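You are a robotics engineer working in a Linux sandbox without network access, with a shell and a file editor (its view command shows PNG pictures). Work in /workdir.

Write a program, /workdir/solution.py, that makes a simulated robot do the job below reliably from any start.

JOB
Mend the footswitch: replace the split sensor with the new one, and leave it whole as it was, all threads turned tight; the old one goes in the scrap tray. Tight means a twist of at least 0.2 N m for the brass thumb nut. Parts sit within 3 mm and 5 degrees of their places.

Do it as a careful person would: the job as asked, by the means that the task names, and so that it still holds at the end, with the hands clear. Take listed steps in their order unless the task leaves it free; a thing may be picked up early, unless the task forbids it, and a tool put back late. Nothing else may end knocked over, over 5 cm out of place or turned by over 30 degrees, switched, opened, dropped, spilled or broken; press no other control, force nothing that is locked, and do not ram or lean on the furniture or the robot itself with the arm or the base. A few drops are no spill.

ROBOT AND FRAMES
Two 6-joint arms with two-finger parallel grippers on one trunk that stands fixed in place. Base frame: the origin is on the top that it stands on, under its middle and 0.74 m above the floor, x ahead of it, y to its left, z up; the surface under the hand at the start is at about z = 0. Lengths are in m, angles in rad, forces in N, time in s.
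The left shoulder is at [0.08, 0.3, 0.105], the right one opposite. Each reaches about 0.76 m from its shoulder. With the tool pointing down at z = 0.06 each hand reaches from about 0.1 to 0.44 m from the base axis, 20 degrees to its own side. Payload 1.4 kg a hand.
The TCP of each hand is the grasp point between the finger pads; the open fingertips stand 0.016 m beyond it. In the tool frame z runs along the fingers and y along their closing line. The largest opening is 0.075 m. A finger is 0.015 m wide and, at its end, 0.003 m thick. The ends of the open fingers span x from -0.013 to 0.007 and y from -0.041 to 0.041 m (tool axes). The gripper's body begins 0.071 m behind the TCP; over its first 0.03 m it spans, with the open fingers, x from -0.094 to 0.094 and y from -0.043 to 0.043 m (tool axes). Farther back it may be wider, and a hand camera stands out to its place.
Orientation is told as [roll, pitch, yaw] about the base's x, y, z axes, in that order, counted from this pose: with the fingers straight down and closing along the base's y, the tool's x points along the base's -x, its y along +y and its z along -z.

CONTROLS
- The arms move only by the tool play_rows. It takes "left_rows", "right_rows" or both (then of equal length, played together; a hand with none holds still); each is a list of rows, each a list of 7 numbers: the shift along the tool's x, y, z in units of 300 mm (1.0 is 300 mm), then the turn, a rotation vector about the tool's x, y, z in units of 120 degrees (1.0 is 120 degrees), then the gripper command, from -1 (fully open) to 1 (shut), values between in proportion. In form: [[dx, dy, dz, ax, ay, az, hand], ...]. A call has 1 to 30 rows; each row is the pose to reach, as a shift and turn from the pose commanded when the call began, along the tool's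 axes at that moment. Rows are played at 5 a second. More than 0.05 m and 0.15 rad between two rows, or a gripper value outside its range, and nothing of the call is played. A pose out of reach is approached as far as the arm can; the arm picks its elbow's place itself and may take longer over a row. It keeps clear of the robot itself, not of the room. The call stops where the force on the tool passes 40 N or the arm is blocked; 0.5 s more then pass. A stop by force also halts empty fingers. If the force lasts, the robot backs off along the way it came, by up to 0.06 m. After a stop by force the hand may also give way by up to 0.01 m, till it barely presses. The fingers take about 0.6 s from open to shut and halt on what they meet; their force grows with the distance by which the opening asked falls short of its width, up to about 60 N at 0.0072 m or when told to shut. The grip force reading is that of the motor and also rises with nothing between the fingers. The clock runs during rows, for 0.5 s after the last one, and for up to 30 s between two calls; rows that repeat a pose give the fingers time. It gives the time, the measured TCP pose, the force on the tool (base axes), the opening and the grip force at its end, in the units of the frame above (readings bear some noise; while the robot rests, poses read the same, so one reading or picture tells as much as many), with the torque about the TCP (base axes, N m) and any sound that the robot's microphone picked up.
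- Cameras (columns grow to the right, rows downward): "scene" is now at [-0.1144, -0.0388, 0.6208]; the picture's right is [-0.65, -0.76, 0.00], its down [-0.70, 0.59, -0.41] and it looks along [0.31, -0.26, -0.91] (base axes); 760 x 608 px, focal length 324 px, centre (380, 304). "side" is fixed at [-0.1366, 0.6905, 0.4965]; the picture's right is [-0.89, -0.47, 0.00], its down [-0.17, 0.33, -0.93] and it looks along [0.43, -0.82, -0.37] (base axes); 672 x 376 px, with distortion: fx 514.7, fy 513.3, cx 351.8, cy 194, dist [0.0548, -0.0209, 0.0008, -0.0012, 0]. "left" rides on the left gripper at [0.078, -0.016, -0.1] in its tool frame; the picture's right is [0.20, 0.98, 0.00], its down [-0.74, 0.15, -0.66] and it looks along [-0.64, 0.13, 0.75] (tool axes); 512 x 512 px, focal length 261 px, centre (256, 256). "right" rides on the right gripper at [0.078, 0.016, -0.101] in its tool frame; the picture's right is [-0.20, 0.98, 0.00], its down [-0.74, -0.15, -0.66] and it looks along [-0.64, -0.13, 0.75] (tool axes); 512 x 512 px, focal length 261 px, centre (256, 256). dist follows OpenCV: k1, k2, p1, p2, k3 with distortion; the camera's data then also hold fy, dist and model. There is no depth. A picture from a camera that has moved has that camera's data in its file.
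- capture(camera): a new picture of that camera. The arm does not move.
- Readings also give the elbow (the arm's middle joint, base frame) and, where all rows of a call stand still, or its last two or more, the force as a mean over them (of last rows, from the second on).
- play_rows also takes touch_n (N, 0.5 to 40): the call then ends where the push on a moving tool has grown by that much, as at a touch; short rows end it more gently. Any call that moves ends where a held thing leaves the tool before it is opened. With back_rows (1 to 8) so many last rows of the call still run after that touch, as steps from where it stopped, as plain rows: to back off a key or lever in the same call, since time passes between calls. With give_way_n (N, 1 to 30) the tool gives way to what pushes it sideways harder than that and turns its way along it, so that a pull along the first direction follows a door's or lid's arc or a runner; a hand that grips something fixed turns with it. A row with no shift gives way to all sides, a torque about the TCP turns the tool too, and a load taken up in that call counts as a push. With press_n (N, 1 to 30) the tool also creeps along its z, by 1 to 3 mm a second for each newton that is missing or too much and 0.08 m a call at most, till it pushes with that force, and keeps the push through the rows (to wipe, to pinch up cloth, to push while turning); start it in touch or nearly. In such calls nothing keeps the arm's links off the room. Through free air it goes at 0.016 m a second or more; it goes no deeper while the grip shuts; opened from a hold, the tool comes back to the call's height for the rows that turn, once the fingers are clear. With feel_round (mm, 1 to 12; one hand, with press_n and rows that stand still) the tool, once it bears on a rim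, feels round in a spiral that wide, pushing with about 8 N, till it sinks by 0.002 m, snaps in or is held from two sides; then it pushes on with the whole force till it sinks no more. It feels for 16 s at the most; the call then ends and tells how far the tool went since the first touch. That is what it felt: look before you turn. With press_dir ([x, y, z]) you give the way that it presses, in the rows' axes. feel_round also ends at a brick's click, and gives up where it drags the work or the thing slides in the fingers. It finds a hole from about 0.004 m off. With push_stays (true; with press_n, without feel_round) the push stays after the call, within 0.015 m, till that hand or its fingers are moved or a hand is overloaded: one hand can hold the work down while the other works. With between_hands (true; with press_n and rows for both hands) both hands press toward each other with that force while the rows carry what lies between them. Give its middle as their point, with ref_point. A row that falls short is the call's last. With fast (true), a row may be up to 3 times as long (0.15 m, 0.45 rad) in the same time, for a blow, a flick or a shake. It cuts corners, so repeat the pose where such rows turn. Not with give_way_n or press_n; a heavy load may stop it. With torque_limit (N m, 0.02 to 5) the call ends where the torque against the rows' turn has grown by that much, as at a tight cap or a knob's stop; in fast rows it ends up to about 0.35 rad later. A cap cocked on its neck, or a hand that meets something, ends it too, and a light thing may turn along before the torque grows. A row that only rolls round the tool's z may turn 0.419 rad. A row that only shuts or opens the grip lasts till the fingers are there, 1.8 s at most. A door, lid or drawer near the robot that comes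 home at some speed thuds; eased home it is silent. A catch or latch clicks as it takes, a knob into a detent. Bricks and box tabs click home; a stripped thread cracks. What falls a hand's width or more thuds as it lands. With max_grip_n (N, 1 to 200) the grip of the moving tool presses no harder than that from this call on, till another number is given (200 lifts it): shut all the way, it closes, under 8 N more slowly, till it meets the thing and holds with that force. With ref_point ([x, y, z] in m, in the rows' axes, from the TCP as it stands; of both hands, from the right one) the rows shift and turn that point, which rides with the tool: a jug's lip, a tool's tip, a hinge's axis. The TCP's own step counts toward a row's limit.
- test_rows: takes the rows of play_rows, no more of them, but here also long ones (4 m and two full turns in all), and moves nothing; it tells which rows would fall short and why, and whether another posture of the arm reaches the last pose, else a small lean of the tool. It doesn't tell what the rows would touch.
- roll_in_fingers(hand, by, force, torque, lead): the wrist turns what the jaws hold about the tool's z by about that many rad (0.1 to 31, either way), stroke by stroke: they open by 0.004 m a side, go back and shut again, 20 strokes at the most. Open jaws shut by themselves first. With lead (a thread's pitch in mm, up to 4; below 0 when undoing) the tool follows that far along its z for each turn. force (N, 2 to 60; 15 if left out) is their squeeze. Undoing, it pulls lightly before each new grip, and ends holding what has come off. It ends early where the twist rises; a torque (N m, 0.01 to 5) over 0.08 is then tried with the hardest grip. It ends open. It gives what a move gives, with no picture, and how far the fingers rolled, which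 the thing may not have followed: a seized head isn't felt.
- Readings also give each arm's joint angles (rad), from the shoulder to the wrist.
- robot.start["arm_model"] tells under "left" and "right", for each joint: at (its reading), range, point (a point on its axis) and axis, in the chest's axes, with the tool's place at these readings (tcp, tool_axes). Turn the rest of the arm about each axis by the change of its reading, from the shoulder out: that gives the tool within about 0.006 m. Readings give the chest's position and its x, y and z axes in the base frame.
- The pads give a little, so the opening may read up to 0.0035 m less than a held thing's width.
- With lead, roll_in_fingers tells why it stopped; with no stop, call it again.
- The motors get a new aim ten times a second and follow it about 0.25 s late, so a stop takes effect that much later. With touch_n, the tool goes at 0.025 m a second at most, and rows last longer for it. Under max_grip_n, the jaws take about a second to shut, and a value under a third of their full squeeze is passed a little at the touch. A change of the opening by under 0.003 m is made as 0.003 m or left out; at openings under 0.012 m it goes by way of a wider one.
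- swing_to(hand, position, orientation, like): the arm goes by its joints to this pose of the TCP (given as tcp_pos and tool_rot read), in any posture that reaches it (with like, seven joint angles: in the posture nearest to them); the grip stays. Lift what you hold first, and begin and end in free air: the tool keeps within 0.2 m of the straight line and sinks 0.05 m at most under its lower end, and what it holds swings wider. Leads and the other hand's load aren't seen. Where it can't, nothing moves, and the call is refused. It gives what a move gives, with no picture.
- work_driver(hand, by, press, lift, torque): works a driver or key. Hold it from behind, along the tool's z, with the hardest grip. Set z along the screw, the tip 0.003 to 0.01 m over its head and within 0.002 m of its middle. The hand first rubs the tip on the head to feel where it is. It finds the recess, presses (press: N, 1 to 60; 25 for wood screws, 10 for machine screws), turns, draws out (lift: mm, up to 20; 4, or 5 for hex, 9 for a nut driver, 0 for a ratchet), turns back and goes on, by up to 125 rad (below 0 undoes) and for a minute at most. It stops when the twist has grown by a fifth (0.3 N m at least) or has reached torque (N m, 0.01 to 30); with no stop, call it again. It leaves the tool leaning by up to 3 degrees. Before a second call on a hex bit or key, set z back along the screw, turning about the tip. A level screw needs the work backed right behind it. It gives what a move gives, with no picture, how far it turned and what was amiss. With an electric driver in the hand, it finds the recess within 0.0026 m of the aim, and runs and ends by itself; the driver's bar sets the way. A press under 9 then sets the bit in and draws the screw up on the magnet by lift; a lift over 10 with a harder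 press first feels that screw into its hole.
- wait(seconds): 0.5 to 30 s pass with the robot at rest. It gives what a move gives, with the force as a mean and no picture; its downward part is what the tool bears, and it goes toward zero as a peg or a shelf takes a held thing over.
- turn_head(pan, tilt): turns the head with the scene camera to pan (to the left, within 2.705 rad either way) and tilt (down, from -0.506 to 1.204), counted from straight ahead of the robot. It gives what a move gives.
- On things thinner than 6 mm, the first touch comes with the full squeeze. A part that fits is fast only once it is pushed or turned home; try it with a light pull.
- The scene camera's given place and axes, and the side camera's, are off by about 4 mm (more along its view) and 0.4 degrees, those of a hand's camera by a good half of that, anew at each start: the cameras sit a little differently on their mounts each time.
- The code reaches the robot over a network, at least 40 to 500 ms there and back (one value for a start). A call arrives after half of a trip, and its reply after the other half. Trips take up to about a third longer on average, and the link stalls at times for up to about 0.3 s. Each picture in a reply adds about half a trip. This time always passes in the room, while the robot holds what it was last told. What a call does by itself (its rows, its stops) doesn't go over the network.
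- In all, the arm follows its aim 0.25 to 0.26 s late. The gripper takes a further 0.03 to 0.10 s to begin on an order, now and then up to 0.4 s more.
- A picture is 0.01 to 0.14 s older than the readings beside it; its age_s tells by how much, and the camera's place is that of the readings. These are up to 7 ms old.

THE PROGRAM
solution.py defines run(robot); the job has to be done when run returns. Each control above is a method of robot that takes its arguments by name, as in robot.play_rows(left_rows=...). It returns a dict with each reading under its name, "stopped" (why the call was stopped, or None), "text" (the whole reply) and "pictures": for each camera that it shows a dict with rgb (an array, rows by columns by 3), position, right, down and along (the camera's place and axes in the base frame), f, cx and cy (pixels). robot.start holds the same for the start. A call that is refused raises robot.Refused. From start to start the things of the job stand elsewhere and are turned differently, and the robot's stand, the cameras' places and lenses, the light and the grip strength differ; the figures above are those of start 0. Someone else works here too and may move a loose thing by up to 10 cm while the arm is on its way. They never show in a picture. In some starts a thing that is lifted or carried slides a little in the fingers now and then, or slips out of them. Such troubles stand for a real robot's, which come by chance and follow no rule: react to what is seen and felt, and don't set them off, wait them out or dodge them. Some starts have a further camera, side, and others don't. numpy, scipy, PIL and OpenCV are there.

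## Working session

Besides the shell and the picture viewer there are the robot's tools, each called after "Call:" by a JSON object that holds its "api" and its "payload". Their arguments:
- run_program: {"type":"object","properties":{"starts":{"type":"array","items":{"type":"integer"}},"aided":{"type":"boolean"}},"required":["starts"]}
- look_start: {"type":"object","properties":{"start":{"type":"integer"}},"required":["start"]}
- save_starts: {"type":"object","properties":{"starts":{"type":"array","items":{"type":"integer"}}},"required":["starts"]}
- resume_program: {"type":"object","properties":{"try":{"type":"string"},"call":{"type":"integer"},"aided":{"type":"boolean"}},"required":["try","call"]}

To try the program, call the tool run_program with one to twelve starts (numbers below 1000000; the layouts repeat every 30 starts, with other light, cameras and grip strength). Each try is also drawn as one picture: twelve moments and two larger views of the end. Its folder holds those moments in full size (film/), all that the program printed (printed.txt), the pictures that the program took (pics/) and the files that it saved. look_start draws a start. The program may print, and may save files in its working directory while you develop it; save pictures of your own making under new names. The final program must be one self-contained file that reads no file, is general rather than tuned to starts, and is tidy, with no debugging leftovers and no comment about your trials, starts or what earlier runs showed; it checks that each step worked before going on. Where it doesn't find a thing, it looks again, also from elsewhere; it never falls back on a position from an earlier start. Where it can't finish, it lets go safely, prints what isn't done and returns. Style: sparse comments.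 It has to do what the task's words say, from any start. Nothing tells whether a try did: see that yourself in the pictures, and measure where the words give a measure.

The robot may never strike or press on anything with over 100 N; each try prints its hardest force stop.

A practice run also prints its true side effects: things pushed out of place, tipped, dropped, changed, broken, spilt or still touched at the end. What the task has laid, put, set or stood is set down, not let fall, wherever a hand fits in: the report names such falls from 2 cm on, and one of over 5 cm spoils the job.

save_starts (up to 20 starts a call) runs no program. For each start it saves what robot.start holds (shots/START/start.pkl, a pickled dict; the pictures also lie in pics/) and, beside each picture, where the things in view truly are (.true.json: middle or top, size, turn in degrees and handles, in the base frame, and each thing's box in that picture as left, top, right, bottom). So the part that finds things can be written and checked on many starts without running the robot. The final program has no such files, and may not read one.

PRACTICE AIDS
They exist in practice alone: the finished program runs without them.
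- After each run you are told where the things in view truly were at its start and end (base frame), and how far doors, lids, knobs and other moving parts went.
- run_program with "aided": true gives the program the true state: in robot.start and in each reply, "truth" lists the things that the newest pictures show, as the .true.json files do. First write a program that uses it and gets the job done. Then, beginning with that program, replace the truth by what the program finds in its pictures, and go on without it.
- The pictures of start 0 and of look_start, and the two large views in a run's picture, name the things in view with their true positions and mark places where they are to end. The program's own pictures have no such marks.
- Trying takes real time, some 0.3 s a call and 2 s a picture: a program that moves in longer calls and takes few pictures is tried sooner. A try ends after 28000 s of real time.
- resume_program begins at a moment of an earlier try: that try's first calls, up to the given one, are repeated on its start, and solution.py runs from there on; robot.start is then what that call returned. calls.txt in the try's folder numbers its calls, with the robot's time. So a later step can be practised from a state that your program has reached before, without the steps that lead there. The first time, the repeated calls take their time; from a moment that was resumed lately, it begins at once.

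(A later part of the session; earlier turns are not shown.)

```bash
cd /workdir; sed -n 420,760p src/e_job.py
```

```text
        part = arm.load
        goal = self.facing(arm, part, goal)
        if goal is None:
            raise Mishap("the %s cannot be put there" % part.name)
        for _ in range(3):
            arm.travel(raised(goal, CARRY) @ inv(arm.held))
            if apart(arm.see_load(arm.look()), goal) < 0.01:
                break
        self.lower(arm, goal)

    def lower(self, arm, goal):
        part = arm.load
        for above in (0.008, 0.002, -0.003, -0.007, -0.011, -0.015, -0.019):
            tool = shift(z=above) @ goal @ inv(arm.held)
            arm.move(tool, pace=0.012)
            if arm.where()[2, 3] - tool[2, 3] > 0.002 and above < 0.005:
                break
        self.at[part] = flattened(arm.let_go(), goal[2, 3])
        if lean(arm.where()) > 0.4:
            arm.move(arm.where() @ shift(z=-0.025), pace=0.005)
        arm.rise()

    def press(self, arm, goal, depth):
        """Lowers the load to depth under goal; where it catches, rubs it round. Tells if it got near goal."""
        arm.move(shift(z=-depth) @ goal @ inv(arm.held), pace=0.004)
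        for radius in (0.002, 0.0035, None):
            T = arm.see_load(arm.look())
            down = T[2, 3] < goal[2, 3] + 2 * depth
            if down or not radius:
                return down
            tool = shift(z=-depth) @ goal @ inv(arm.held)
            ring = [shift(radius * np.cos(a), radius * np.sin(a)) @ tool for a in np.arange(12) * np.pi / 5] + [tool]
            path = [arm.joints_for(T, margin=0) for T in ring]
            if any(q is None for q in path):
                return False
            arm.play(arm.against_friction(path))

    def insert(self, arm, goal, entry):
        """Lines the load up over goal, just above the height at which it may catch, and lowers it home."""
        part = arm.load
        goal = self.facing(arm, part, goal)
        if goal is None:
            raise Mishap("the place of the %s is out of reach" % part.name)
        over = raised(goal, entry + 0.004)
        for _ in range(3):
            arm.see_load(arm.hover(raised(goal, CARRY) @ inv(arm.held)))
            for count in range(6):
                arm.move(over @ inv(arm.held), pace=0.01, insist=count > 0)
                T = arm.see_load(arm.look())
                miss = norm((apply(T, part.ends) - apply(over, part.ends))[:, :2], axis=1).max()
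                note("  miss", round(miss * 1000, 2))  # dev
                if miss < 0.0007 + 0.0001 * count:
                    break
            halfway = raised(goal, max(goal[2, 3], entry - 0.005))
            if self.press(arm, halfway, 0.001) and (halfway[2, 3] == goal[2, 3] or self.press(arm, goal, 0.002)):
                self.at[part] = arm.let_go()
                return
        raise Mishap("the %s does not go home" % part.name)

    def recover(self):
        """Sets down what is still held and lifts the hands."""
        for arm in self.arms:
            if arm.load and arm.grips():
                self.lift(arm)
                self.put_down(arm, self.aside(arm.load, [arm]))
            elif arm.load:
                part, T = arm.load, arm.let_go()
                self.at[part] = flattened(T, self.floor(*T[:2, 3]))
            elif arm.opening < CLEAR:
                arm.grip(max(CLEAR, arm.width))
            arm.rise()

    def attempt(self, step, *args):
        """Does a step, beginning it again after each mishap."""
        for count in range(12):
            try:
                if count:
                    self.recover()
                return step(*args)
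            except (Mishap, self.robot.Refused) as mishap:
                why = str(mishap)
                note("MISHAP", why)  # dev
        raise Trouble(why)

    # ------------------------------------------------------------ the nuts

    def nut_height(self, nut, picture=None):
        """Measures how high a nut sits on its stud; if it is not there, notes where it is."""
        y, z = STUDS_OF[nut], self.at[nut][2, 3]
        z = self.height_on_stud(picture or self.arm.look(), nut, z)
        if z is None:
            self.at[nut] = shift(0, y, PLATE_TOP)
            raise Mishap("the %s is not seen on its stud" % nut.name)
        self.at[nut] = shift(0, y, z)
        return z

    def on_stud(self, nut):
        T = self.at[nut]
        upright = lean(T) < 0.1 and self.axis[nut][2] > UPRIGHT
        return upright and apart(T, shift(0, STUDS_OF[nut])) < 0.003 and NUT_REST - 0.003 < T[2, 3] < NUT_FREE + 0.0025

    def stand_up(self, arm):
        """Sets a fallen nut down where there is room, and rolls it upright by quarter turns between the fingers."""
        nut = arm.load
        place = self.turning_place(arm, lambda place: [rocked(place, 0.006, angle) for angle in (-ROCK, ROCK)])
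        arm.travel(raised(place, CARRY) @ inv(arm.held))
        self.lower(arm, place)
        T = self.locate(arm, nut, place)
        if T is None or apart(T, place) > 0.015 or self.axis[nut][2] > UPRIGHT or self.askew(nut, place) > 0.3:
            return
        _, across, up = self.axis[nut] @ place[:3, :3]
        self.at[nut] = place = level(*T[:2, 3], 0, heading(place))
        angle = -ROCK if across < -0.5 else ROCK
        arm.move(rocked(place, 0.04, -angle), nut.width + 0.018)
        for z in (0.006, 0.012) if up < -0.7 else (0.012,):
            arm.move(rocked(place, 0.025, -angle))
            arm.move(rocked(place, z, -angle), pace=0.008)
            arm.grip(nut.squeeze)
            for height, way in ((0.025, -1), (0.025, 1), (0.016 - z, 1)):
                arm.move(rocked(place, height, way * angle), pace=0.008)
            arm.grip(nut.width + 0.018)
            arm.move(rocked(place, 0.025, angle))
        arm.move(shift(z=0.065) @ place @ nut.hold)

    def straddle(self, nut, yaw):
        """Puts the open fingers round a nut on its stud, and gives the nut's height."""
        arm, y = self.arm, STUDS_OF[nut]
        self.use(arm)
        z = self.nut_height(nut, arm.hover(downward(0, y, 0.08, yaw), CLEAR))
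        arm.move(downward(0, y, z + NUT_GRASP, yaw), pace=0.01)
        return self.nut_height(nut)

    def take_off(self, nut):
        """Runs a nut up its stud by quick strokes, counting its way, and pulls it off by slow ones."""
        arm, y = self.arm, STUDS_OF[nut]
        if not self.on_stud(nut):
            return self.set_aside(nut)
        low, high = arm.yaw_range(y)
        rise = PITCH * (high - low) / (2 * np.pi)
        z = max(self.straddle(nut, low), NUT_REST)
        for count in range(24):
            if z + rise < THREAD_END - 0.0007:
                arm.stroke(y, z + NUT_GRASP, z + rise + NUT_GRASP, low, high, HARD if count == 0 else nut.squeeze)
            elif self.pull_off(nut, z, low, high):
                self.lift(arm)
                return self.put_down(arm, self.aside(nut, [arm]))
            z = min(z + rise, THREAD_END)
            if count % 4 == 1:
                z = min(z, self.nut_height(nut) + HEIGHT_DOUBT)
            self.at[nut] = shift(0, y, z)
        raise Mishap("the %s does not come up its stud" % nut.name)

    def pull_off(self, nut, z, low, high):
        """Turns a nut under a light pull. Tells if it came off; if not, it is let go again."""
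        arm, y = self.arm, STUDS_OF[nut]
        arm.move(downward(0, y, z + NUT_GRASP, low))
        arm.grip(nut.squeeze)
        before = arm.take(nut, shift(0, y, z))
        pulled = arm.where()[2, 3] + 0.005
        arm.move(downward(0, y, pulled, low))
        arm.stroke(y, pulled, pulled, low, high, nut.squeeze, back=False, rate=0.2)
        arm.move(downward(0, y, pulled + 0.004, high))
        if arm.see_load(arm.look())[2, 3] > before[2, 3] + 0.0035:
            return True
        arm.move(downward(0, y, pulled - 0.004, high))
        arm.let_go()
        arm.play(arm.against_friction(arm.way_back(y, z + NUT_GRASP, high, low)), fast=True)
        return False

    def put_on(self, nut):
        """Starts a nut on its stud, runs it down and turns it tight."""
        arm, y, z = self.arm, STUDS_OF[nut], NUT_REST
        if not self.on_stud(nut):
            self.pick(nut, arm)
            self.insert(arm, shift(0, y, NUT_FREE), STUD_TOP)
            self.at[nut], z = shift(0, y, NUT_FREE), THREAD_END
        low, high = arm.yaw_range(y)
        drop = PITCH * (high - low) / (2 * np.pi)
        z = max(z, self.straddle(nut, high) - HEIGHT_DOUBT)
        for count in range(20):
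            if z - drop < NUT_REST + 0.001:
                break
            arm.stroke(y, z + NUT_GRASP - 0.001, z - drop + NUT_GRASP - 0.001, high, low, nut.squeeze)
            z -= drop
            if count % 3 == 2:
                z = max(z, self.nut_height(nut) - HEIGHT_DOUBT)
            self.at[nut] = shift(0, y, z)
        else:
            raise Mishap("the %s does not run down its stud" % nut.name)
        self.tighten(nut, low, high)
        arm.rise()
        if self.nut_height(nut) > NUT_REST + 0.0025:
            raise Mishap("the %s is tight before it is down" % nut.name)

    def tighten(self, nut, low, high):
        """Turns a nut by long steps till it bears, then by short ones till it is tight."""
        arm, y, z, peak = self.arm, STUDS_OF[nut], NUT_REST + NUT_GRASP, 0
        for _ in range(7):
            yaw = high - 0.1
            arm.move(downward(0, y, z, yaw))
            friction = np.clip(arm.twist(), 0.04, 0.2)
            arm.grip(HARD)
            if not arm.grips():
                raise Mishap("the fingers missed the %s" % nut.name)
            while peak < TIGHT and yaw > low + 0.1:
                step = min(0.42 if peak < 0.1 else 0.09, yaw - low)
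                arm.stroke(y, z, z, yaw, yaw - step, HARD, back=False)
                yaw, peak = yaw - step, max(peak, arm.twist() - friction)
            arm.grip(CLEAR)
            if peak >= TIGHT:
                return
            arm.play(arm.against_friction(arm.way_back(y, z, yaw, high)), fast=True)
            arm.look()
        self.at[nut] = shift(0, y, PLATE_TOP)
        raise Mishap("the %s does not get tight" % nut.name)

    # ------------------------------------------------------------ the other parts

    def set_aside(self, part):
        self.pick(part, self.arm)
        self.put_down(self.arm, self.aside(part, [self.arm]))

    def find_tray(self, arm):
        self.at[TRAY] = next(self.search(TRAY, arm), None)
        if self.at[TRAY] is None:
            raise Trouble("the scrap tray is not to be seen")

    def place_in_tray(self, arm):
        """The place nearest to the tray's middle to which the arm can bring the split sensor, or None."""
        for x, y, yaw in sorted(itertools.product((0, 1, -1), repeat=3), key=norm):
            T = self.facing(arm, OLD, raised(self.at[TRAY], TRAY_FLOOR) @ level(0.014 * x, 0.012 * y, 0, 0.17 * yaw))
            if T is not None:
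                return T
        return None

    def over_tray(self, arm):
        """Carries the split sensor over the tray, and gives its place in it."""
        goal = self.place_in_tray(arm)
        for _ in range(5):
            if goal is None:
                break
            arm.travel(raised(goal, CARRY) @ inv(arm.held))
            picture = arm.look()
            T = arm.see_load(picture)
            picture.cover(inv(arm.eye) @ arm.held, OLD.corners)
            tray = self.spot(picture, TRAY, raised(self.at[TRAY], 0), 0.12)
            if tray is None:
                self.find_tray(arm)
            else:
                self.at[TRAY] = tray
            goal = self.place_in_tray(arm)
            if tray is not None and goal is not None and apart(T, goal) < 0.02 and abs(wrap(heading(T) - heading(goal))) < 0.25:
                return goal
        raise Mishap("the hand does not get over the scrap tray")

    def scrap(self):
        if self.at[TRAY] is None:
            self.find_tray(self.arm)
        arm = next((arm for arm in self.arms if self.place_in_tray(arm) is not None), None)
        if arm is None:
            self.at[TRAY] = None
            raise Mishap("the scrap tray is out of reach")
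        if not self.in_tray(apply(self.at[OLD], OLD.ends)):
            self.pick(OLD, arm)
            self.lower(arm, self.over_tray(arm))
        T = self.locate(arm, OLD, self.at[OLD])
        if T is not None:
            self.at[OLD] = T
        if not self.in_tray(apply(self.at[OLD], OLD.ends)):
            raise Mishap("the split sensor is not in the tray")

    def fit_part(self, part, height, entry):
        arm, goal = self.arm, shift(z=height)
        self.pick(part, arm)
        self.insert(arm, goal, entry)
        arm.rise(0.07)
        T = self.locate(arm, part, self.at[part])
        if T is not None:
            self.at[part] = T
        if (T is None or self.axis[part][2] < UPRIGHT
                or norm(abs(apply(T, part.ends)) - abs(apply(goal, part.ends)), axis=1).max() > 0.002):
            raise Mishap("the %s does not sit in its place" % part.name)

    def retire(self):
        self.recover()
        for arm in self.arms:
            if arm.woken:
                arm.travel(arm.rest_pose(), OPEN)

    def release(self):
        """Sets down what is held right where it is, and lifts the hands."""
        for arm in self.arms:
            with contextlib.suppress(Trouble, self.robot.Refused):
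                if arm.load:
                    T = arm.where() @ arm.held
                    self.lower(arm, raised(T, self.floor(*T[:2, 3])))
            with contextlib.suppress(Trouble, self.robot.Refused):
                arm.load = None
                arm.grip(max(CLEAR, arm.width))
                arm.rise(0.12)


def run(robot):
    job = None if RESUME else Job(robot)
    steps = [("find the footswitch", Job.survey),
             *[("take off the " + nut.name, Job.take_off, nut) for nut in NUTS],
             ("take off the bar", Job.set_aside, BAR),
             ("scrap the split sensor", Job.scrap),
             ("fit the new sensor", Job.fit_part, NEW, SEAT, CRADLE_TOP),
             ("put back the bar", Job.fit_part, BAR, BAR_REST, STUD_TOP),
             *[("put back and tighten the " + nut.name, Job.put_on, nut) for nut in NUTS]]
    job, steps = dev_begin(job, robot, steps)  # dev
    try:
        while steps:
            job.attempt(steps[0][1], job, *steps[0][2:])
            if checkpoint(job, steps[0][0]): return  # dev
            steps.pop(0)
    except Trouble as why:
        print("Stopped: %s. Not done: %s." % (why, "; ".join(step[0] for step in steps)))
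    try:
        job.attempt(job.retire)
    except Trouble as why:
        job.release()
        print("The hands may not be clear: %s." % why)
```

```bash
cd /workdir; cat src/c_parts.py src/d_arm.py
```

```text
# ---------------------------------------------------------------- the parts, in their own frames

class Part:
    """A part with its origin under its middle and its length along y.

    size is half its width, half its length and its height; a patch is a colour, a middle and half sizes.
    The hand takes it with the TCP at grasp and its camera towards y; there the part is width wide,
    and the fingers are told to shut to squeeze.
    """

    def __init__(self, name, size, patches, edges=(), rough=None, boxes=None, grasp=(0, 0, 0), width=0, squeeze=0,
                 turn=np.pi):
        self.name, self.size, self.patches, self.width, self.squeeze = name, size, patches, width, squeeze
        self.boxes = boxes or [size]
        self.edges, self.rough = list(edges), list(edges if rough is None else rough)
        self.hold = downward(*grasp, -np.pi / 2)
        self.round = not turn
        self.offsets = (0,) if self.round else [y - grasp[1] for y in (grasp[1], 0.025, -0.025, 0.045, -0.045)]
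        self.yaws = [0.0] if self.round else np.arange(0, turn, np.radians(4))
        self.corners = CORNERS * size
        self.ends = np.array([(0, size[1], 0), (0, -size[1], 0)]) * (not self.round)
        self.line = np.linspace(*self.ends, 50)

    def stages(self, *reaches):
        return [(self.rough if reach > 3 else self.edges, reach) for reach in reaches]


STUDS = (0.097, -0.097)
PLATE_TOP, SEAT, CRADLE_TOP, BAR_REST, NUT_REST, NUT_FREE, STUD_TOP = 0.0102, 0.011, 0.019, 0.027, 0.032, 0.0385, 0.043
TRAY_FLOOR, CARRY, PITCH = 0.004, 0.048, 0.001
OPEN, CLEAR, HARD = 0.075, 0.038, 0.0185
UPRIGHT, ROCK, ROLL_BAR, ROLL_SIDE, ROLL_FLAT = 0.88, 0.68, 0.65, 0.85, 1.12
NUT_GRASP, THREAD_END, HEIGHT_DOUBT, TIGHT = 0.02, 0.038, 0.0015, 0.36

LABEL = rectangle(-0.0509, -0.025, -0.1199, 0.1199, 0.0115)
MOUNT = Part(
    "mount", (0.055, 0.13, 0.04),
    [("blue", (-0.038, 0, 0.0115), (0.013, 0.12)), ("red", (0, 0, 0.033), (0.013, 0.112))],
    edges=[Edges(LABEL, "blue", 6, step=(0.0015, 0.003, 1)),
           Edges(rectangle(-0.0549, 0.0549, -0.1299, 0.1299, PLATE_TOP), "bluish", 3, side=-1),
           Edges(rectangle(0.0322, 0.0498, -0.0139, 0.0139, 0.0201), "light", 5, step=(0.0012, 0.002, 1))],
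    turn=2 * np.pi)
BARE_MOUNT = Part("mount", MOUNT.size, MOUNT.patches[:1])
LABEL_PATCH = Edges(LABEL, "patch", 10)

NUT_TOP = [Edges(circle(0.00335, 0.014, 16), "dark", 2), Edges(circle(0.0125, 0.014), "dark", 3, side=1)]
NUTS = [Part(
    name, (0.0132, 0.0132, 0.014), [("yellow", (0, 0, 0.009), (0.0132,))],
    edges=NUT_TOP + silhouette(circle(0.013, 0.0016), 0.0124, "any", 6),
    rough=NUT_TOP + silhouette(circle(0.013, 0.0016), 0.0124, "yellowish", 3),
    grasp=(0, 0, NUT_GRASP), width=0.0264, squeeze=0.0232, turn=0) for name in ("left nut", "right nut")]
STUDS_OF = dict(zip(NUTS, STUDS))

# A nut that lies on its head shows its domed underside.
FLIP = pose(np.diag([1, -1, -1]), (0, 0, 0.014))
DOME = [Edges(circle(0.0036, 0.014, 16), "dark", 2), Edges(circle(0.0134, 0.0107), "light", 2, side=1)]
UPTURNED = Part("nut", NUTS[0].size, NUTS[0].patches, edges=DOME + silhouette(circle(0.0134, 0.001), 0.0097, "any", 6),
                rough=DOME + silhouette(circle(0.0134, 0.001), 0.0097, "yellowish", 3))

BAR = Part(
    "bar", (0.013, 0.112, 0.019), [("red", (0, 0, 0.005), (0.013, 0.112))],
    edges=silhouette(rectangle(-0.0129, 0.0129, -0.1119, 0.1119, 0), 0.005, "reddish")
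    + [edges for y in STUDS for edges in silhouette(circle(0.0039, 0, 20, y=y)[::-1], 0.005, "reddish", 5)],
    boxes=[(0.013, 0.112, 0.005), (0.006, 0.05, 0.019)], grasp=(0, 0.028, 0.0255), width=0.012, squeeze=0.005)

NEW = Part(
    "new sensor", (0.01, 0.075, 0.016), [("blue", (0, 0, 0.012), (0.01, 0.0665))],
    edges=[edges for s in (1, -1) for edges in (
        Edges([(0.01 * s, -0.064 * s, 0.016), (0.01 * s, 0.064 * s, 0.016)], "bluish", 8, side=-1, closed=False),
        Edges([(0.009 * s, 0.0665 * s, 0.016), (-0.009 * s, 0.0665 * s, 0.016)], "blue", 6, step=0.001, closed=False, span=2))],
    grasp=(0, 0, 0.0195), width=0.02, squeeze=0.015)

OLD = Part(
    "split sensor", (0.01, 0.075, 0.016), [("green", (0, y, 0.015), (0.01, 0.0035)) for y in (0.07, -0.07)],
    edges=[Edges(rectangle(-0.01, 0.01, y - 0.0035, y + 0.0035, 0.016), "greenish", 3, step=0.001) for y in (0.07, -0.07)],
    grasp=(0, 0, 0.0195), width=0.02, squeeze=0.015)

OLD_BODY = Part("split sensor", OLD.size, [("brown", (0, 0, 0.014), (0.011, 0.066))])

TRAY = Part("tray", (0.05, 0.1, 0.028), [("yellow", (0, 0, 0.024), (0.05, 0.1))])
TRAY_WALLS = [wall for s in (1, -1) for wall in ((shift(0.05 * s), (0.001, 0.1, 0.028)), (shift(0, 0.1 * s), (0.05, 0.001, 0.028)))]

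CRADLE = (shift(), (0.0145, 0.105, CRADLE_TOP))
# The mount's plate, junction box and studs.
FIXTURES = [(shift(), (0.055, 0.13, 0.0115)), (shift(0.041), (0.009, 0.014, 0.02)),
            *[(shift(0, y), (0.003, 0.003, STUD_TOP)) for y in STUDS]]

FINGER = np.array([(-0.0571, 0.0028, -0.04), (-0.0095, 0, 0.0139), (0.0047, 0, 0.0157),
                   (0.0047, 0.003, 0.0157), (0.0045, 0.0079, -0.0109), (0.0046, 0.0184, -0.036)])
JAWS = [(x, y, 0.014) for x in (-0.014, -0.007, 0, 0.007) for y in np.linspace(-0.024, 0.024, 13)]
HAND_BODY = [(x, y, z) for x in (-0.085, 0.012) for y in (-0.06, 0.06) for z in (-0.066, -0.1)]


def fit_fallen(picture, part, T):
    """A part's pose, fitted from a guess T at how it has fallen, and a score for the fit."""
    if part.round:
        model, turn = (part, np.eye(4)) if apply(inv(T), picture.pose[:3, 3])[2] > 0.007 else (UPTURNED, FLIP)
        T, share = refine(picture, T @ turn, (0.004, 0.004, 0.004, 0.25, 0.25, 0.03), model.stages(12, 8, 5, 3, 2, 2))
        return T @ turn, share
    channel, step = ("reddish", 0.003) if part is BAR else ("any", (0.001, 0.004, 0.001))
    for reaches in ((12, 8, 5, 3), (3, 2, 2)):
        edges = box_outline(part.boxes, apply(inv(T), picture.pose[:3, 3]), channel, step)
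        T, share = refine(picture, T, (0.003, 0.005, 0.004, 0.05, 0.2, 0.03), [(edges, reach) for reach in reaches])
    return T, red_within(picture, T) * (share > 0.3 and T[2, 2] > -0.62) if part is BAR else share


def gold_side(picture, T):
    """Where the new sensor at T shows its gold bands: up, up and to one side, or down if not at all."""
    bands = [[(x, end * y, 0.016) for y in np.arange(0.064, 0.078, 0.002) for end in (1, -1)] for x in (0.0055, -0.0055)]
    right, left = picture.top_view(apply(T, bands), "yellow")[0].sum(1) > 1
    note("  gold", picture.top_view(apply(T, bands), "yellow")[0].sum(1) / 1000)  # dev
    return T[:3, 0] * (int(right) - int(left)) + UP * (1 if right or left else -1)


def red_within(picture, T):
    """By how many pixels red outweighs other colours within the outline of the bar at T."""
    inside = np.zeros_like(picture.hidden)
    for box in BAR.boxes:
        cv2.fillPoly(inside, [picture.hull(inv(picture.pose) @ T, CORNERS * box)], 1)
    return (COLOURS["red"](*(plane[inside > picture.hidden] + 5 for plane in picture.planes)) - 0.5).sum()


def threaded(T):
    """Whether the bar at T lies in line with the studs and so low that both must be in its holes."""
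    x, _, z = apply(T, BAR.ends).T
    return abs(x).max() < 0.004 and abs(T[1, 3]) < 0.02 and T[2, 3] > CRADLE_TOP and z.max() < BAR_REST + 0.004


def rocked(T, z, angle):
    """The hand with its fingertips at the height z of a nut at T, leaning about their closing line."""
    return T @ pose(rodrigues([angle, 0, 0]), (0, 0, z)) @ downward(0, 0, 0, -np.pi / 2) @ shift(0.0025, 0, -0.015)


def finger_outline(width, side):
    return (FINGER + [0, width / 2, 0]) * [1, side, 1]


def finger_points(width):
    return np.array([(x, side * (width / 2 + y), 0.016 - back)
                     for back in np.arange(0, 0.046, 0.005) for side in (1, -1) for y in (0, 0.003 + 0.22 * back)
                     for x in np.linspace(-0.008 - 0.88 * back, 0.005, 6)])


# ---------------------------------------------------------------- an arm with its camera

class Arm:
    """One arm. Poses are true ones in the mount's frame; the joints' errors are learnt by eye."""

    FRICTION = np.array([0.0055, 0.007, 0.007, 0.004, 0.005, 0.0055])
    PLAY = np.array([0.003, 0.002, 0.002, 0.003, 0.003, 0.003])

    def __init__(self, robot, hand, things):
        self.robot, self.hand, self.things, self.mount = robot, hand, things, np.eye(4)
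        model = robot.start["arm_model"][hand]
        chest = np.array(robot.start["chest position"])
        self.moving = [i for i, axis in enumerate(model["axis"]) if any(axis)]
        self.home, self.limits, self.points, self.axes = (
            np.array(model[key], float)[self.moving] for key in ("at", "range", "point", "axis"))
        self.points += chest
        self.axes /= norm(self.axes, axis=1, keepdims=True)
        self.tool = pose(Rotation.from_matrix(np.array(model["tool_axes"]).T).as_matrix(), model["tcp"] + chest)
        self.read(robot.start)
        self.aim = self.q.copy()
        self.opening, self.load, self.held = OPEN, None, None
        self.woken = self.sighted = False
        self.eye = inv(self.fk(self.q)) @ Picture(robot.start["pictures"][hand]).pose
        # Unknowns: six joint offsets, the mount's x, y and yaw, and six joints' play at present.
        self.errors = np.zeros(15)
        self.spread = np.diag(np.r_[[0.04] * 6, 0.01, 0.01, 0.03, self.PLAY] ** 2)
        self.seen_at = self.q.copy()

    def fk(self, q, jacobian=False):
        T, axes, points = np.eye(4), [], []
        for axis, point, angle in zip(self.axes, self.points, q - self.home):
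            axes.append(T[:3, :3] @ axis)
            points.append(apply(T, point))
            R = rodrigues(axis * angle)
            T = T @ pose(R, point - R @ point)
        T = T @ self.tool
        if jacobian:
            return T, np.c_[np.cross(axes, T[:3, 3] - points), axes].T
        return T

    def ik(self, T, q):
        """Joint angles near q for a pose in the base frame, or None."""
        for _ in range(40):
            now, J = self.fk(q, True)
            miss = np.r_[T[:3, 3] - now[:3, 3], untwist(pose(T[:3, :3] @ now[:3, :3].T))[3:]]
            if abs(miss).max() < 2e-6:
                return q
            step = np.linalg.solve(J.T @ J + 1e-6 * np.eye(6), J.T @ miss)
            q = q + step / max(1, abs(step).max() / 0.4)
        return None

    def read(self, reply):
        self.reply = reply
        turn = Rotation.from_euler("xyz", reply[self.hand + "_tool_rot"]).as_matrix() @ DOWN
        rough = np.array(reply[self.hand + "_joint angles"])[self.moving]
        q = self.ik(pose(turn, reply[self.hand + "_tcp_pos"]), rough)
        self.q = rough if q is None else q
        self.width = reply[self.hand + "_width"]
        return reply

    def base(self, errors=None):
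        """The mount's frame in the base frame."""
        e = self.errors if errors is None else errors
        return self.mount @ level(e[6], e[7], 0, e[8])

    def where(self, q=None, errors=None):
        e = self.errors if errors is None else errors
        return inv(self.base(e)) @ self.fk((self.q if q is None else q) + e[:6] + e[9:])

    def joints_for(self, T, margin=0.03):
        """The readings at which the tool truly is at T, or None if it is out of reach."""
        T = self.base() @ T
        out = self.outward(T[:3, 3] - 0.044 * T[:3, 0])
        azimuth = np.arctan2(out[1], out[0])
        roll = wrap(heading(T) - azimuth) * np.sign(self.axes[5, 2])
        q = self.ik(T, np.array([azimuth * self.axes[0, 2], 0.3, 1.6, 1.2, 1.57, roll]))
        if q is None:
            return None
        q = q - self.errors[:6] - self.errors[9:]
        return q if (q > self.limits[:, 0] + margin).all() and (q < self.limits[:, 1] - margin).all() else None

    def play(self, path, widths=None, **options):
        """Commands these joint angles, one row for each, with one opening or one for each row."""
        widths = np.broadcast_to(self.opening if widths is None else widths, len(path))
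        origin = inv(self.fk(self.aim))
        steps = [untwist(origin @ self.fk(q)) for q in path]
        rows = [np.r_[s[:3] / 0.3, s[3:] / np.radians(120), 1 - 2 * w / OPEN].tolist() for s, w in zip(steps, widths)]
        reply = self.read(self.robot.play_rows(**{self.hand + "_rows": rows}, **options))
        self.aim, self.opening = path[-1].copy(), widths[-1]
        halted = reply["stopped"] or any("out of reach" in key for key in reply)
        note("play", self, len(rows), options)  # dev
        if halted:
            self.restart()
        if self.load and not self.grips():
            raise Mishap("the %s slipped out" % self.load.name)
        if halted:
            raise Mishap("the %s arm was stopped" % self.hand)

    def restart(self):
        """After a stop the commanded pose is unknown, so the arm is told to be where it is."""
        self.aim = self.q.copy()
        with contextlib.suppress(self.robot.Refused):
            self.read(self.robot.swing_to(
                hand=self.hand, position=self.reply[self.hand + "_tcp_pos"],
                orientation=self.reply[self.hand + "_tool_rot"], like=self.reply[self.hand + "_joint angles"]))
            note("play", self, 0, "restart")  # dev

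    def against_friction(self, path, insist=False):
        """Leads each joint by its friction in the way that it last has to go; with insist, by its lag if that is more."""
        led, at, way = [], self.q, np.zeros(6)
        for q in path:
            moves = abs(q - at) > 0.0015
            way, at = np.where(moves, np.sign(q - at), way), np.where(moves, q, at)
            led.append(q + way * np.clip(insist * way * (self.aim - self.q), self.FRICTION, 0.02))
        return led

    def move(self, T, opening=None, pace=0.03, insist=False):
        """Moves to the true pose T by at most pace a row, in a straight line unless that passes the arm's foot."""
        goal = self.joints_for(T, margin=-0.06)
        if goal is None:
            raise Mishap("a pose is out of the %s arm's reach" % self.hand)
        a, b = self.fk(self.aim), self.fk(goal)
        turn = (goal - self.aim)[[0, 5]] @ np.sign(self.axes[[0, 5], 2])
        turn += wrap(heading(b) - heading(a) - turn)
        tilt = untwist(inv(level(0, 0, 0, turn) @ a) @ b)[3:]
        count = int(np.ceil(max(1, norm(b[:3, 3] - a[:3, 3]) / pace, (abs(turn) + norm(tilt)) / 0.12)))
        nearest = min(norm(self.outward(a[:3, 3])), norm(self.outward(b[:3, 3])), 0.18)
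        path, q = [], self.aim
        for s in np.arange(1, count + 1) / count:
            R = rodrigues([0, 0, s * turn]) @ a[:3, :3] @ rodrigues(s * tilt)
            point = a[:3, 3] + s * (b[:3, 3] - a[:3, 3])
            point[:2] += self.outward(point) * max(0, nearest / norm(self.outward(point)) - 1)
            q = self.ik(pose(R, point), q)
            if q is None:
                path = np.linspace(self.aim, goal, 2 * count + 1)[1:]
                break
            q = np.clip(q, self.limits[:, 0] + 0.01, self.limits[:, 1] - 0.01)
            path.append(q)
        path = self.against_friction(path, insist)
        for k in range(0, len(path), 28):
            self.play(path[k:k + 28], opening)

    def travel(self, T, opening=None):
        """Goes to T over whatever stands on the mount."""
        now = self.where()
        if apart(now, T) > 0.008 or abs(wrap(heading(now) - heading(T))) > 0.15:
            height = 0.078
            if self.load:
                height = CARRY + now[2, 3] - apply(now @ self.held, self.load.ends)[:, 2].min()
            self.rise(height)
            if T[2, 3] < height - 0.003:
                self.move(raised(T, height), opening)
        self.move(T, opening, pace=0.03 if apart(self.where(), T) > 0.008 else 0.015)

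    def hover(self, T, opening=None):
        """Goes to T, over the mount, and makes sure of it by a look."""
        for _ in range(3):
            self.travel(T, opening)
            picture = self.look()
            if picture.mounted and apart(self.where(), T) < 0.008:
                return picture
        raise Mishap("the %s hand has lost sight of the footswitch" % self.hand)

    def rise(self, height=0.08):
        now = self.where()
        if now[2, 3] < height - 0.003:
            self.move(raised(now, height), pace=0.012)

    def outward(self, point):
        """The level way from the arm's foot to a point of the base frame."""
        return point[:2] - self.points[0, :2]

    def reaches(self, T):
        """Whether the hand gets to T, and over it, and keeps clear of the arm's foot."""
        tool = self.base() @ T
        out = self.outward(tool[:3, 3])
        turn = abs(wrap(heading(tool) - np.arctan2(out[1], out[0])))
        if norm(out) < 0.128 + 0.016 * turn or norm(self.outward((tool @ self.eye)[:3, 3])) < 0.096:
            return False
        return all(self.joints_for(raised(T, z), margin=0.06) is not None for z in (T[2, 3], 0.08))

    def rest_pose(self, radius=0.22):
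        """The hand drawn in towards its shoulder, on the side away from the other arm."""
        x, y, _ = self.points[0]
        azimuth = np.sign(y) * 0.3
        return inv(self.base()) @ downward(x + radius * np.cos(azimuth), y + radius * np.sin(azimuth), 0.125, azimuth)

    def yaw_range(self, y):
        """How far the hand can be turned either way over the stud at y."""
        out = self.outward(apply(self.base(), [0, y, 0]))
        middle = np.arctan2(out[1], out[0]) - heading(self.base())
        ends = []
        for way in (-1, 1):
            turn = 1.0
            while turn < 2.2 and self.joints_for(downward(0, y, 0.055, middle + way * (turn + 0.05)), 0.05) is not None:
                turn += 0.05
            ends.append(middle + way * turn)
        return ends

    def arc(self, y, z0, z1, yaw0, yaw1, rate=0.42):
        """Joint angles that turn the hand about the stud at y, easing in and out."""
        count = int(np.ceil(abs(yaw1 - yaw0) / rate)) + 1
        steps = np.minimum(1, np.minimum(np.arange(count) + 1, count - np.arange(count)) / 2)
        path = [self.joints_for(downward(0, y, z0 + s * (z1 - z0), yaw0 + s * (yaw1 - yaw0)), margin=0.02)
                for s in np.cumsum(steps) / steps.sum()]
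        if any(q is None for q in path):
            raise Mishap("the %s hand cannot turn there" % self.hand)
        return path

    def way_back(self, y, z, yaw0, yaw1):
        """Joint angles that turn the open hand back round a nut, hopping over the bar."""
        high = z + 0.0035
        return self.arc(y, z, high, yaw0, yaw0) + self.arc(y, high, high, yaw0, yaw1) + self.arc(y, high, z, yaw1, yaw1)

    def stroke(self, y, z0, z1, yaw0, yaw1, squeeze, back=True, rate=0.42):
        """Grips a nut and turns it; with back, lets go and turns the hand back."""
        path = self.arc(y, z0, z1, yaw0, yaw1, rate)
        count = len(path)
        path = self.against_friction(path + (self.way_back(y, z1, yaw1, yaw0) if back else []))
        path = [self.aim] + path[:count] + [path[count - 1]] * 2 * back + path[count:]
        self.play(path, [squeeze if k <= count + 1 else CLEAR for k in range(len(path))], fast=True)
        if apart(self.where(), shift(0, y)) > 0.007 or (back and abs(self.twist()) > 0.35):
            raise Mishap("the %s hand caught on something" % self.hand)

    def twist(self):
        return self.reply[self.hand + "_ft_torque"][2]

    def pull(self):
        return -self.reply[self.hand + "_wrist_force"][2]

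    def grip(self, opening):
        self.play([self.aim], opening)

    def grips(self):
        return self.reply[self.hand + "_gripper_force"] > 4 and self.width > self.opening + 0.0007

    def spans(self, part):
        return abs(self.width + 0.0015 - part.width) < 0.0028

    def take(self, part, T):
        """Notes that the shut fingers hold a part that lay at T."""
        if not (self.grips() and self.spans(part)):
            raise Mishap("the fingers missed the %s" % part.name)
        picture = self.look()
        lay = inv(self.where() @ inv(part.hold)) @ T
        held = inv(part.hold) @ twist([0, lay[1, 3], lay[2, 3], np.arctan2(-lay[1, 2], lay[2, 2]), 0, 0])
        self.load, self.held = part, inv(self.where()) @ aligned(self.where() @ held, self.things[part])
        return self.see_load(picture, (0.001, 0.002, 0.0003, 0.003, 0.003, 0) if part.round else
                             (0.001, 0.002, 0.001, 0.01, 0.01, 0.01))

    def see_load(self, picture, loose=(0.0005, 0.001, 0.0001, 0.001, 0.001, 0.002)):
        """Measures how the part lies in the fingers, and gives its pose. While it is carried it may have slid."""
        part, tool = self.load, self.where()
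        T, share = refine(picture, tool @ self.held, loose, part.stages(5, 3, 2, 2))
        if T[2, 3] > CARRY - 0.006:
            slid, better = refine(picture, tool @ self.held, (0.001, 0.003 if part.round else 0.005, 0.004, 0.04, 0.01, 0.01),
                                  part.stages(14, 9, 5, 3, 2, 2))
            if better > share + 0.15:
                T, share = slid, better
        if share > 0.35:
            self.held = inv(tool) @ T
        note("  held", inv(part.hold @ self.held), round(share, 2), tool @ self.held)  # dev
        return tool @ self.held

    def let_go(self):
        """Opens the fingers and gives the place of what they held."""
        part, T = self.load, self.where() @ self.held
        self.load = None
        self.grip(max(part.width, self.width) + 0.013)
        return T

    def snap(self):
        picture = Picture(self.robot.capture(camera=self.hand)["pictures"][self.hand])
        to_camera = inv(self.eye)
        picture.pose = self.where() @ self.eye
        picture.cover(to_camera, HAND_BODY)
        for side in (1, -1):
            corners = finger_outline(self.width, side)
            picture.cover(to_camera, corners[:5])
            root = corners[5] + [0, 0.02 * side, -0.03]
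            picture.cover(to_camera, [corners[0], corners[4], corners[5], root, root - [0, 0.035 * side, 0]])
        return picture

    def calibrate_eye(self):
        """Finds the camera's true place on the hand from the outline of the open fingers."""
        picture = Picture(self.robot.capture(camera=self.hand)["pictures"][self.hand])
        outlines = [Edges(finger_outline(self.width, side)[::-side], "dark", 3, step=0.002, closed=False)
                    for side in (1, -1)]
        x, _, good, seen = fit(picture, lambda x: inv(self.eye @ twist(x)), np.diag(np.repeat([0.003, 0.003], 3) ** 2),
                               [(outlines, reach) for reach in (14, 9, 5, 3, 2, 2)])
        note("eye", x, good, seen)  # dev
        if good > 0.5 * seen:
            self.eye = self.eye @ twist(x)
        return good > 0.5 * seen

    def learn(self, picture, stages, T=np.eye(4), loose=(0,) * 6, moved=None):
        """Corrects the arm's errors by a part that lies within loose of T. Gives the part's pose, or None.

        moved is the mount's rough pose, if it is not where it was thought to be.
        """
        start = np.zeros(21)
        if moved is not None:
            start[6:9] = *moved[:2, 3], heading(moved)
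        turned = abs(self.q - self.seen_at)
        drift = np.r_[[0.004 * norm(turned)] * 6, [0.0002 + norm(start[6:8]) + 0.2 * abs(start[8])] * 3,
                      self.PLAY * (0.3 + np.minimum(1, turned / 0.006))]
        drift[8] *= 4
        spread = block_diag(self.spread + np.diag(drift ** 2), np.diag(np.maximum(loose, 1e-6) ** 2))

        def place(x):
            return inv(self.where(errors=self.errors + x[:15]) @ self.eye) @ T @ twist(x[15:])

        # Few edges tell the place along the mount, so the fit is begun from three.
        fits = [fit(picture, place, spread, stages, start + along * np.eye(21)[7]) for along in (0, 0.006, -0.006)]
        x, spread, good, seen = max(fits, key=lambda f: f[2] - 0.3 * f[0] @ np.linalg.solve(spread, f[0]))
        note("sight", self, x[:15], good, seen)  # dev
        across = sum(picture.matches(place(x), edges.only(abs(edges.along[:, 0]) > 0.9)) for edges in stages[-1][0])
        if good < max(40, 0.4 * seen) or (moved is not None and (good < 0.55 * seen or across < 12)):
            return None
        self.errors += x[:15]
        self.spread, self.seen_at = spread[:15, :15], self.q.copy()
        picture.pose = self.where() @ self.eye
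        return T @ twist(x[15:])

    def solids(self, but=None):
        """The parts of the job as boxes, where they are thought to be."""
        places = {**self.things, self.load: self.where() @ self.held} if self.load else self.things
        return [(T, box) for part, T in places.items() if T is not None and part not in (but, TRAY) for box in part.boxes]

    def look(self):
        """Takes a picture and, where it shows the mount, corrects the arm's errors by it."""
        picture = self.snap()
        hidden = picture.hidden.copy()
        if self.load:
            picture.cover(inv(self.eye) @ self.held, self.load.corners, 3)

        def sight(*reaches, moved=None):
            eye = apply(inv(shift() if moved is None else moved), picture.pose[:3, 3])
            patch, label, plate, box = (edges.only(edges.clearance(eye, self.solids()) > 0.0015)
                                        for edges in (LABEL_PATCH, *MOUNT.edges))
            stages = [([patch, box][:1 + (reach <= 10)], reach) for reach in reaches]
            stages += [([label, box], 6)] + [([label, plate, box], reach) for reach in (3, 2, 2)]
            return self.learn(picture, stages, moved=moved) is not None

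        if norm(self.q - self.seen_at) > 0.5:
            picture.mounted = self.sighted and (sight(16, 10) or sight() or sight(40, 25, 15, 10))
        else:
            picture.mounted = self.sighted and (sight() or sight(16, 10) or sight(40, 25, 15, 10))
        if not picture.mounted:
            T, share = spot(picture, BARE_MOUNT, (0, 0, 0), 0.13, np.radians(np.arange(-44, 45, 4)))
            picture.mounted = share > 0.25 and sight(40, 25, 15, 10, moved=T)
        self.sighted |= picture.mounted
        picture.hidden = hidden
        keep(self, picture)  # dev
        return picture
```

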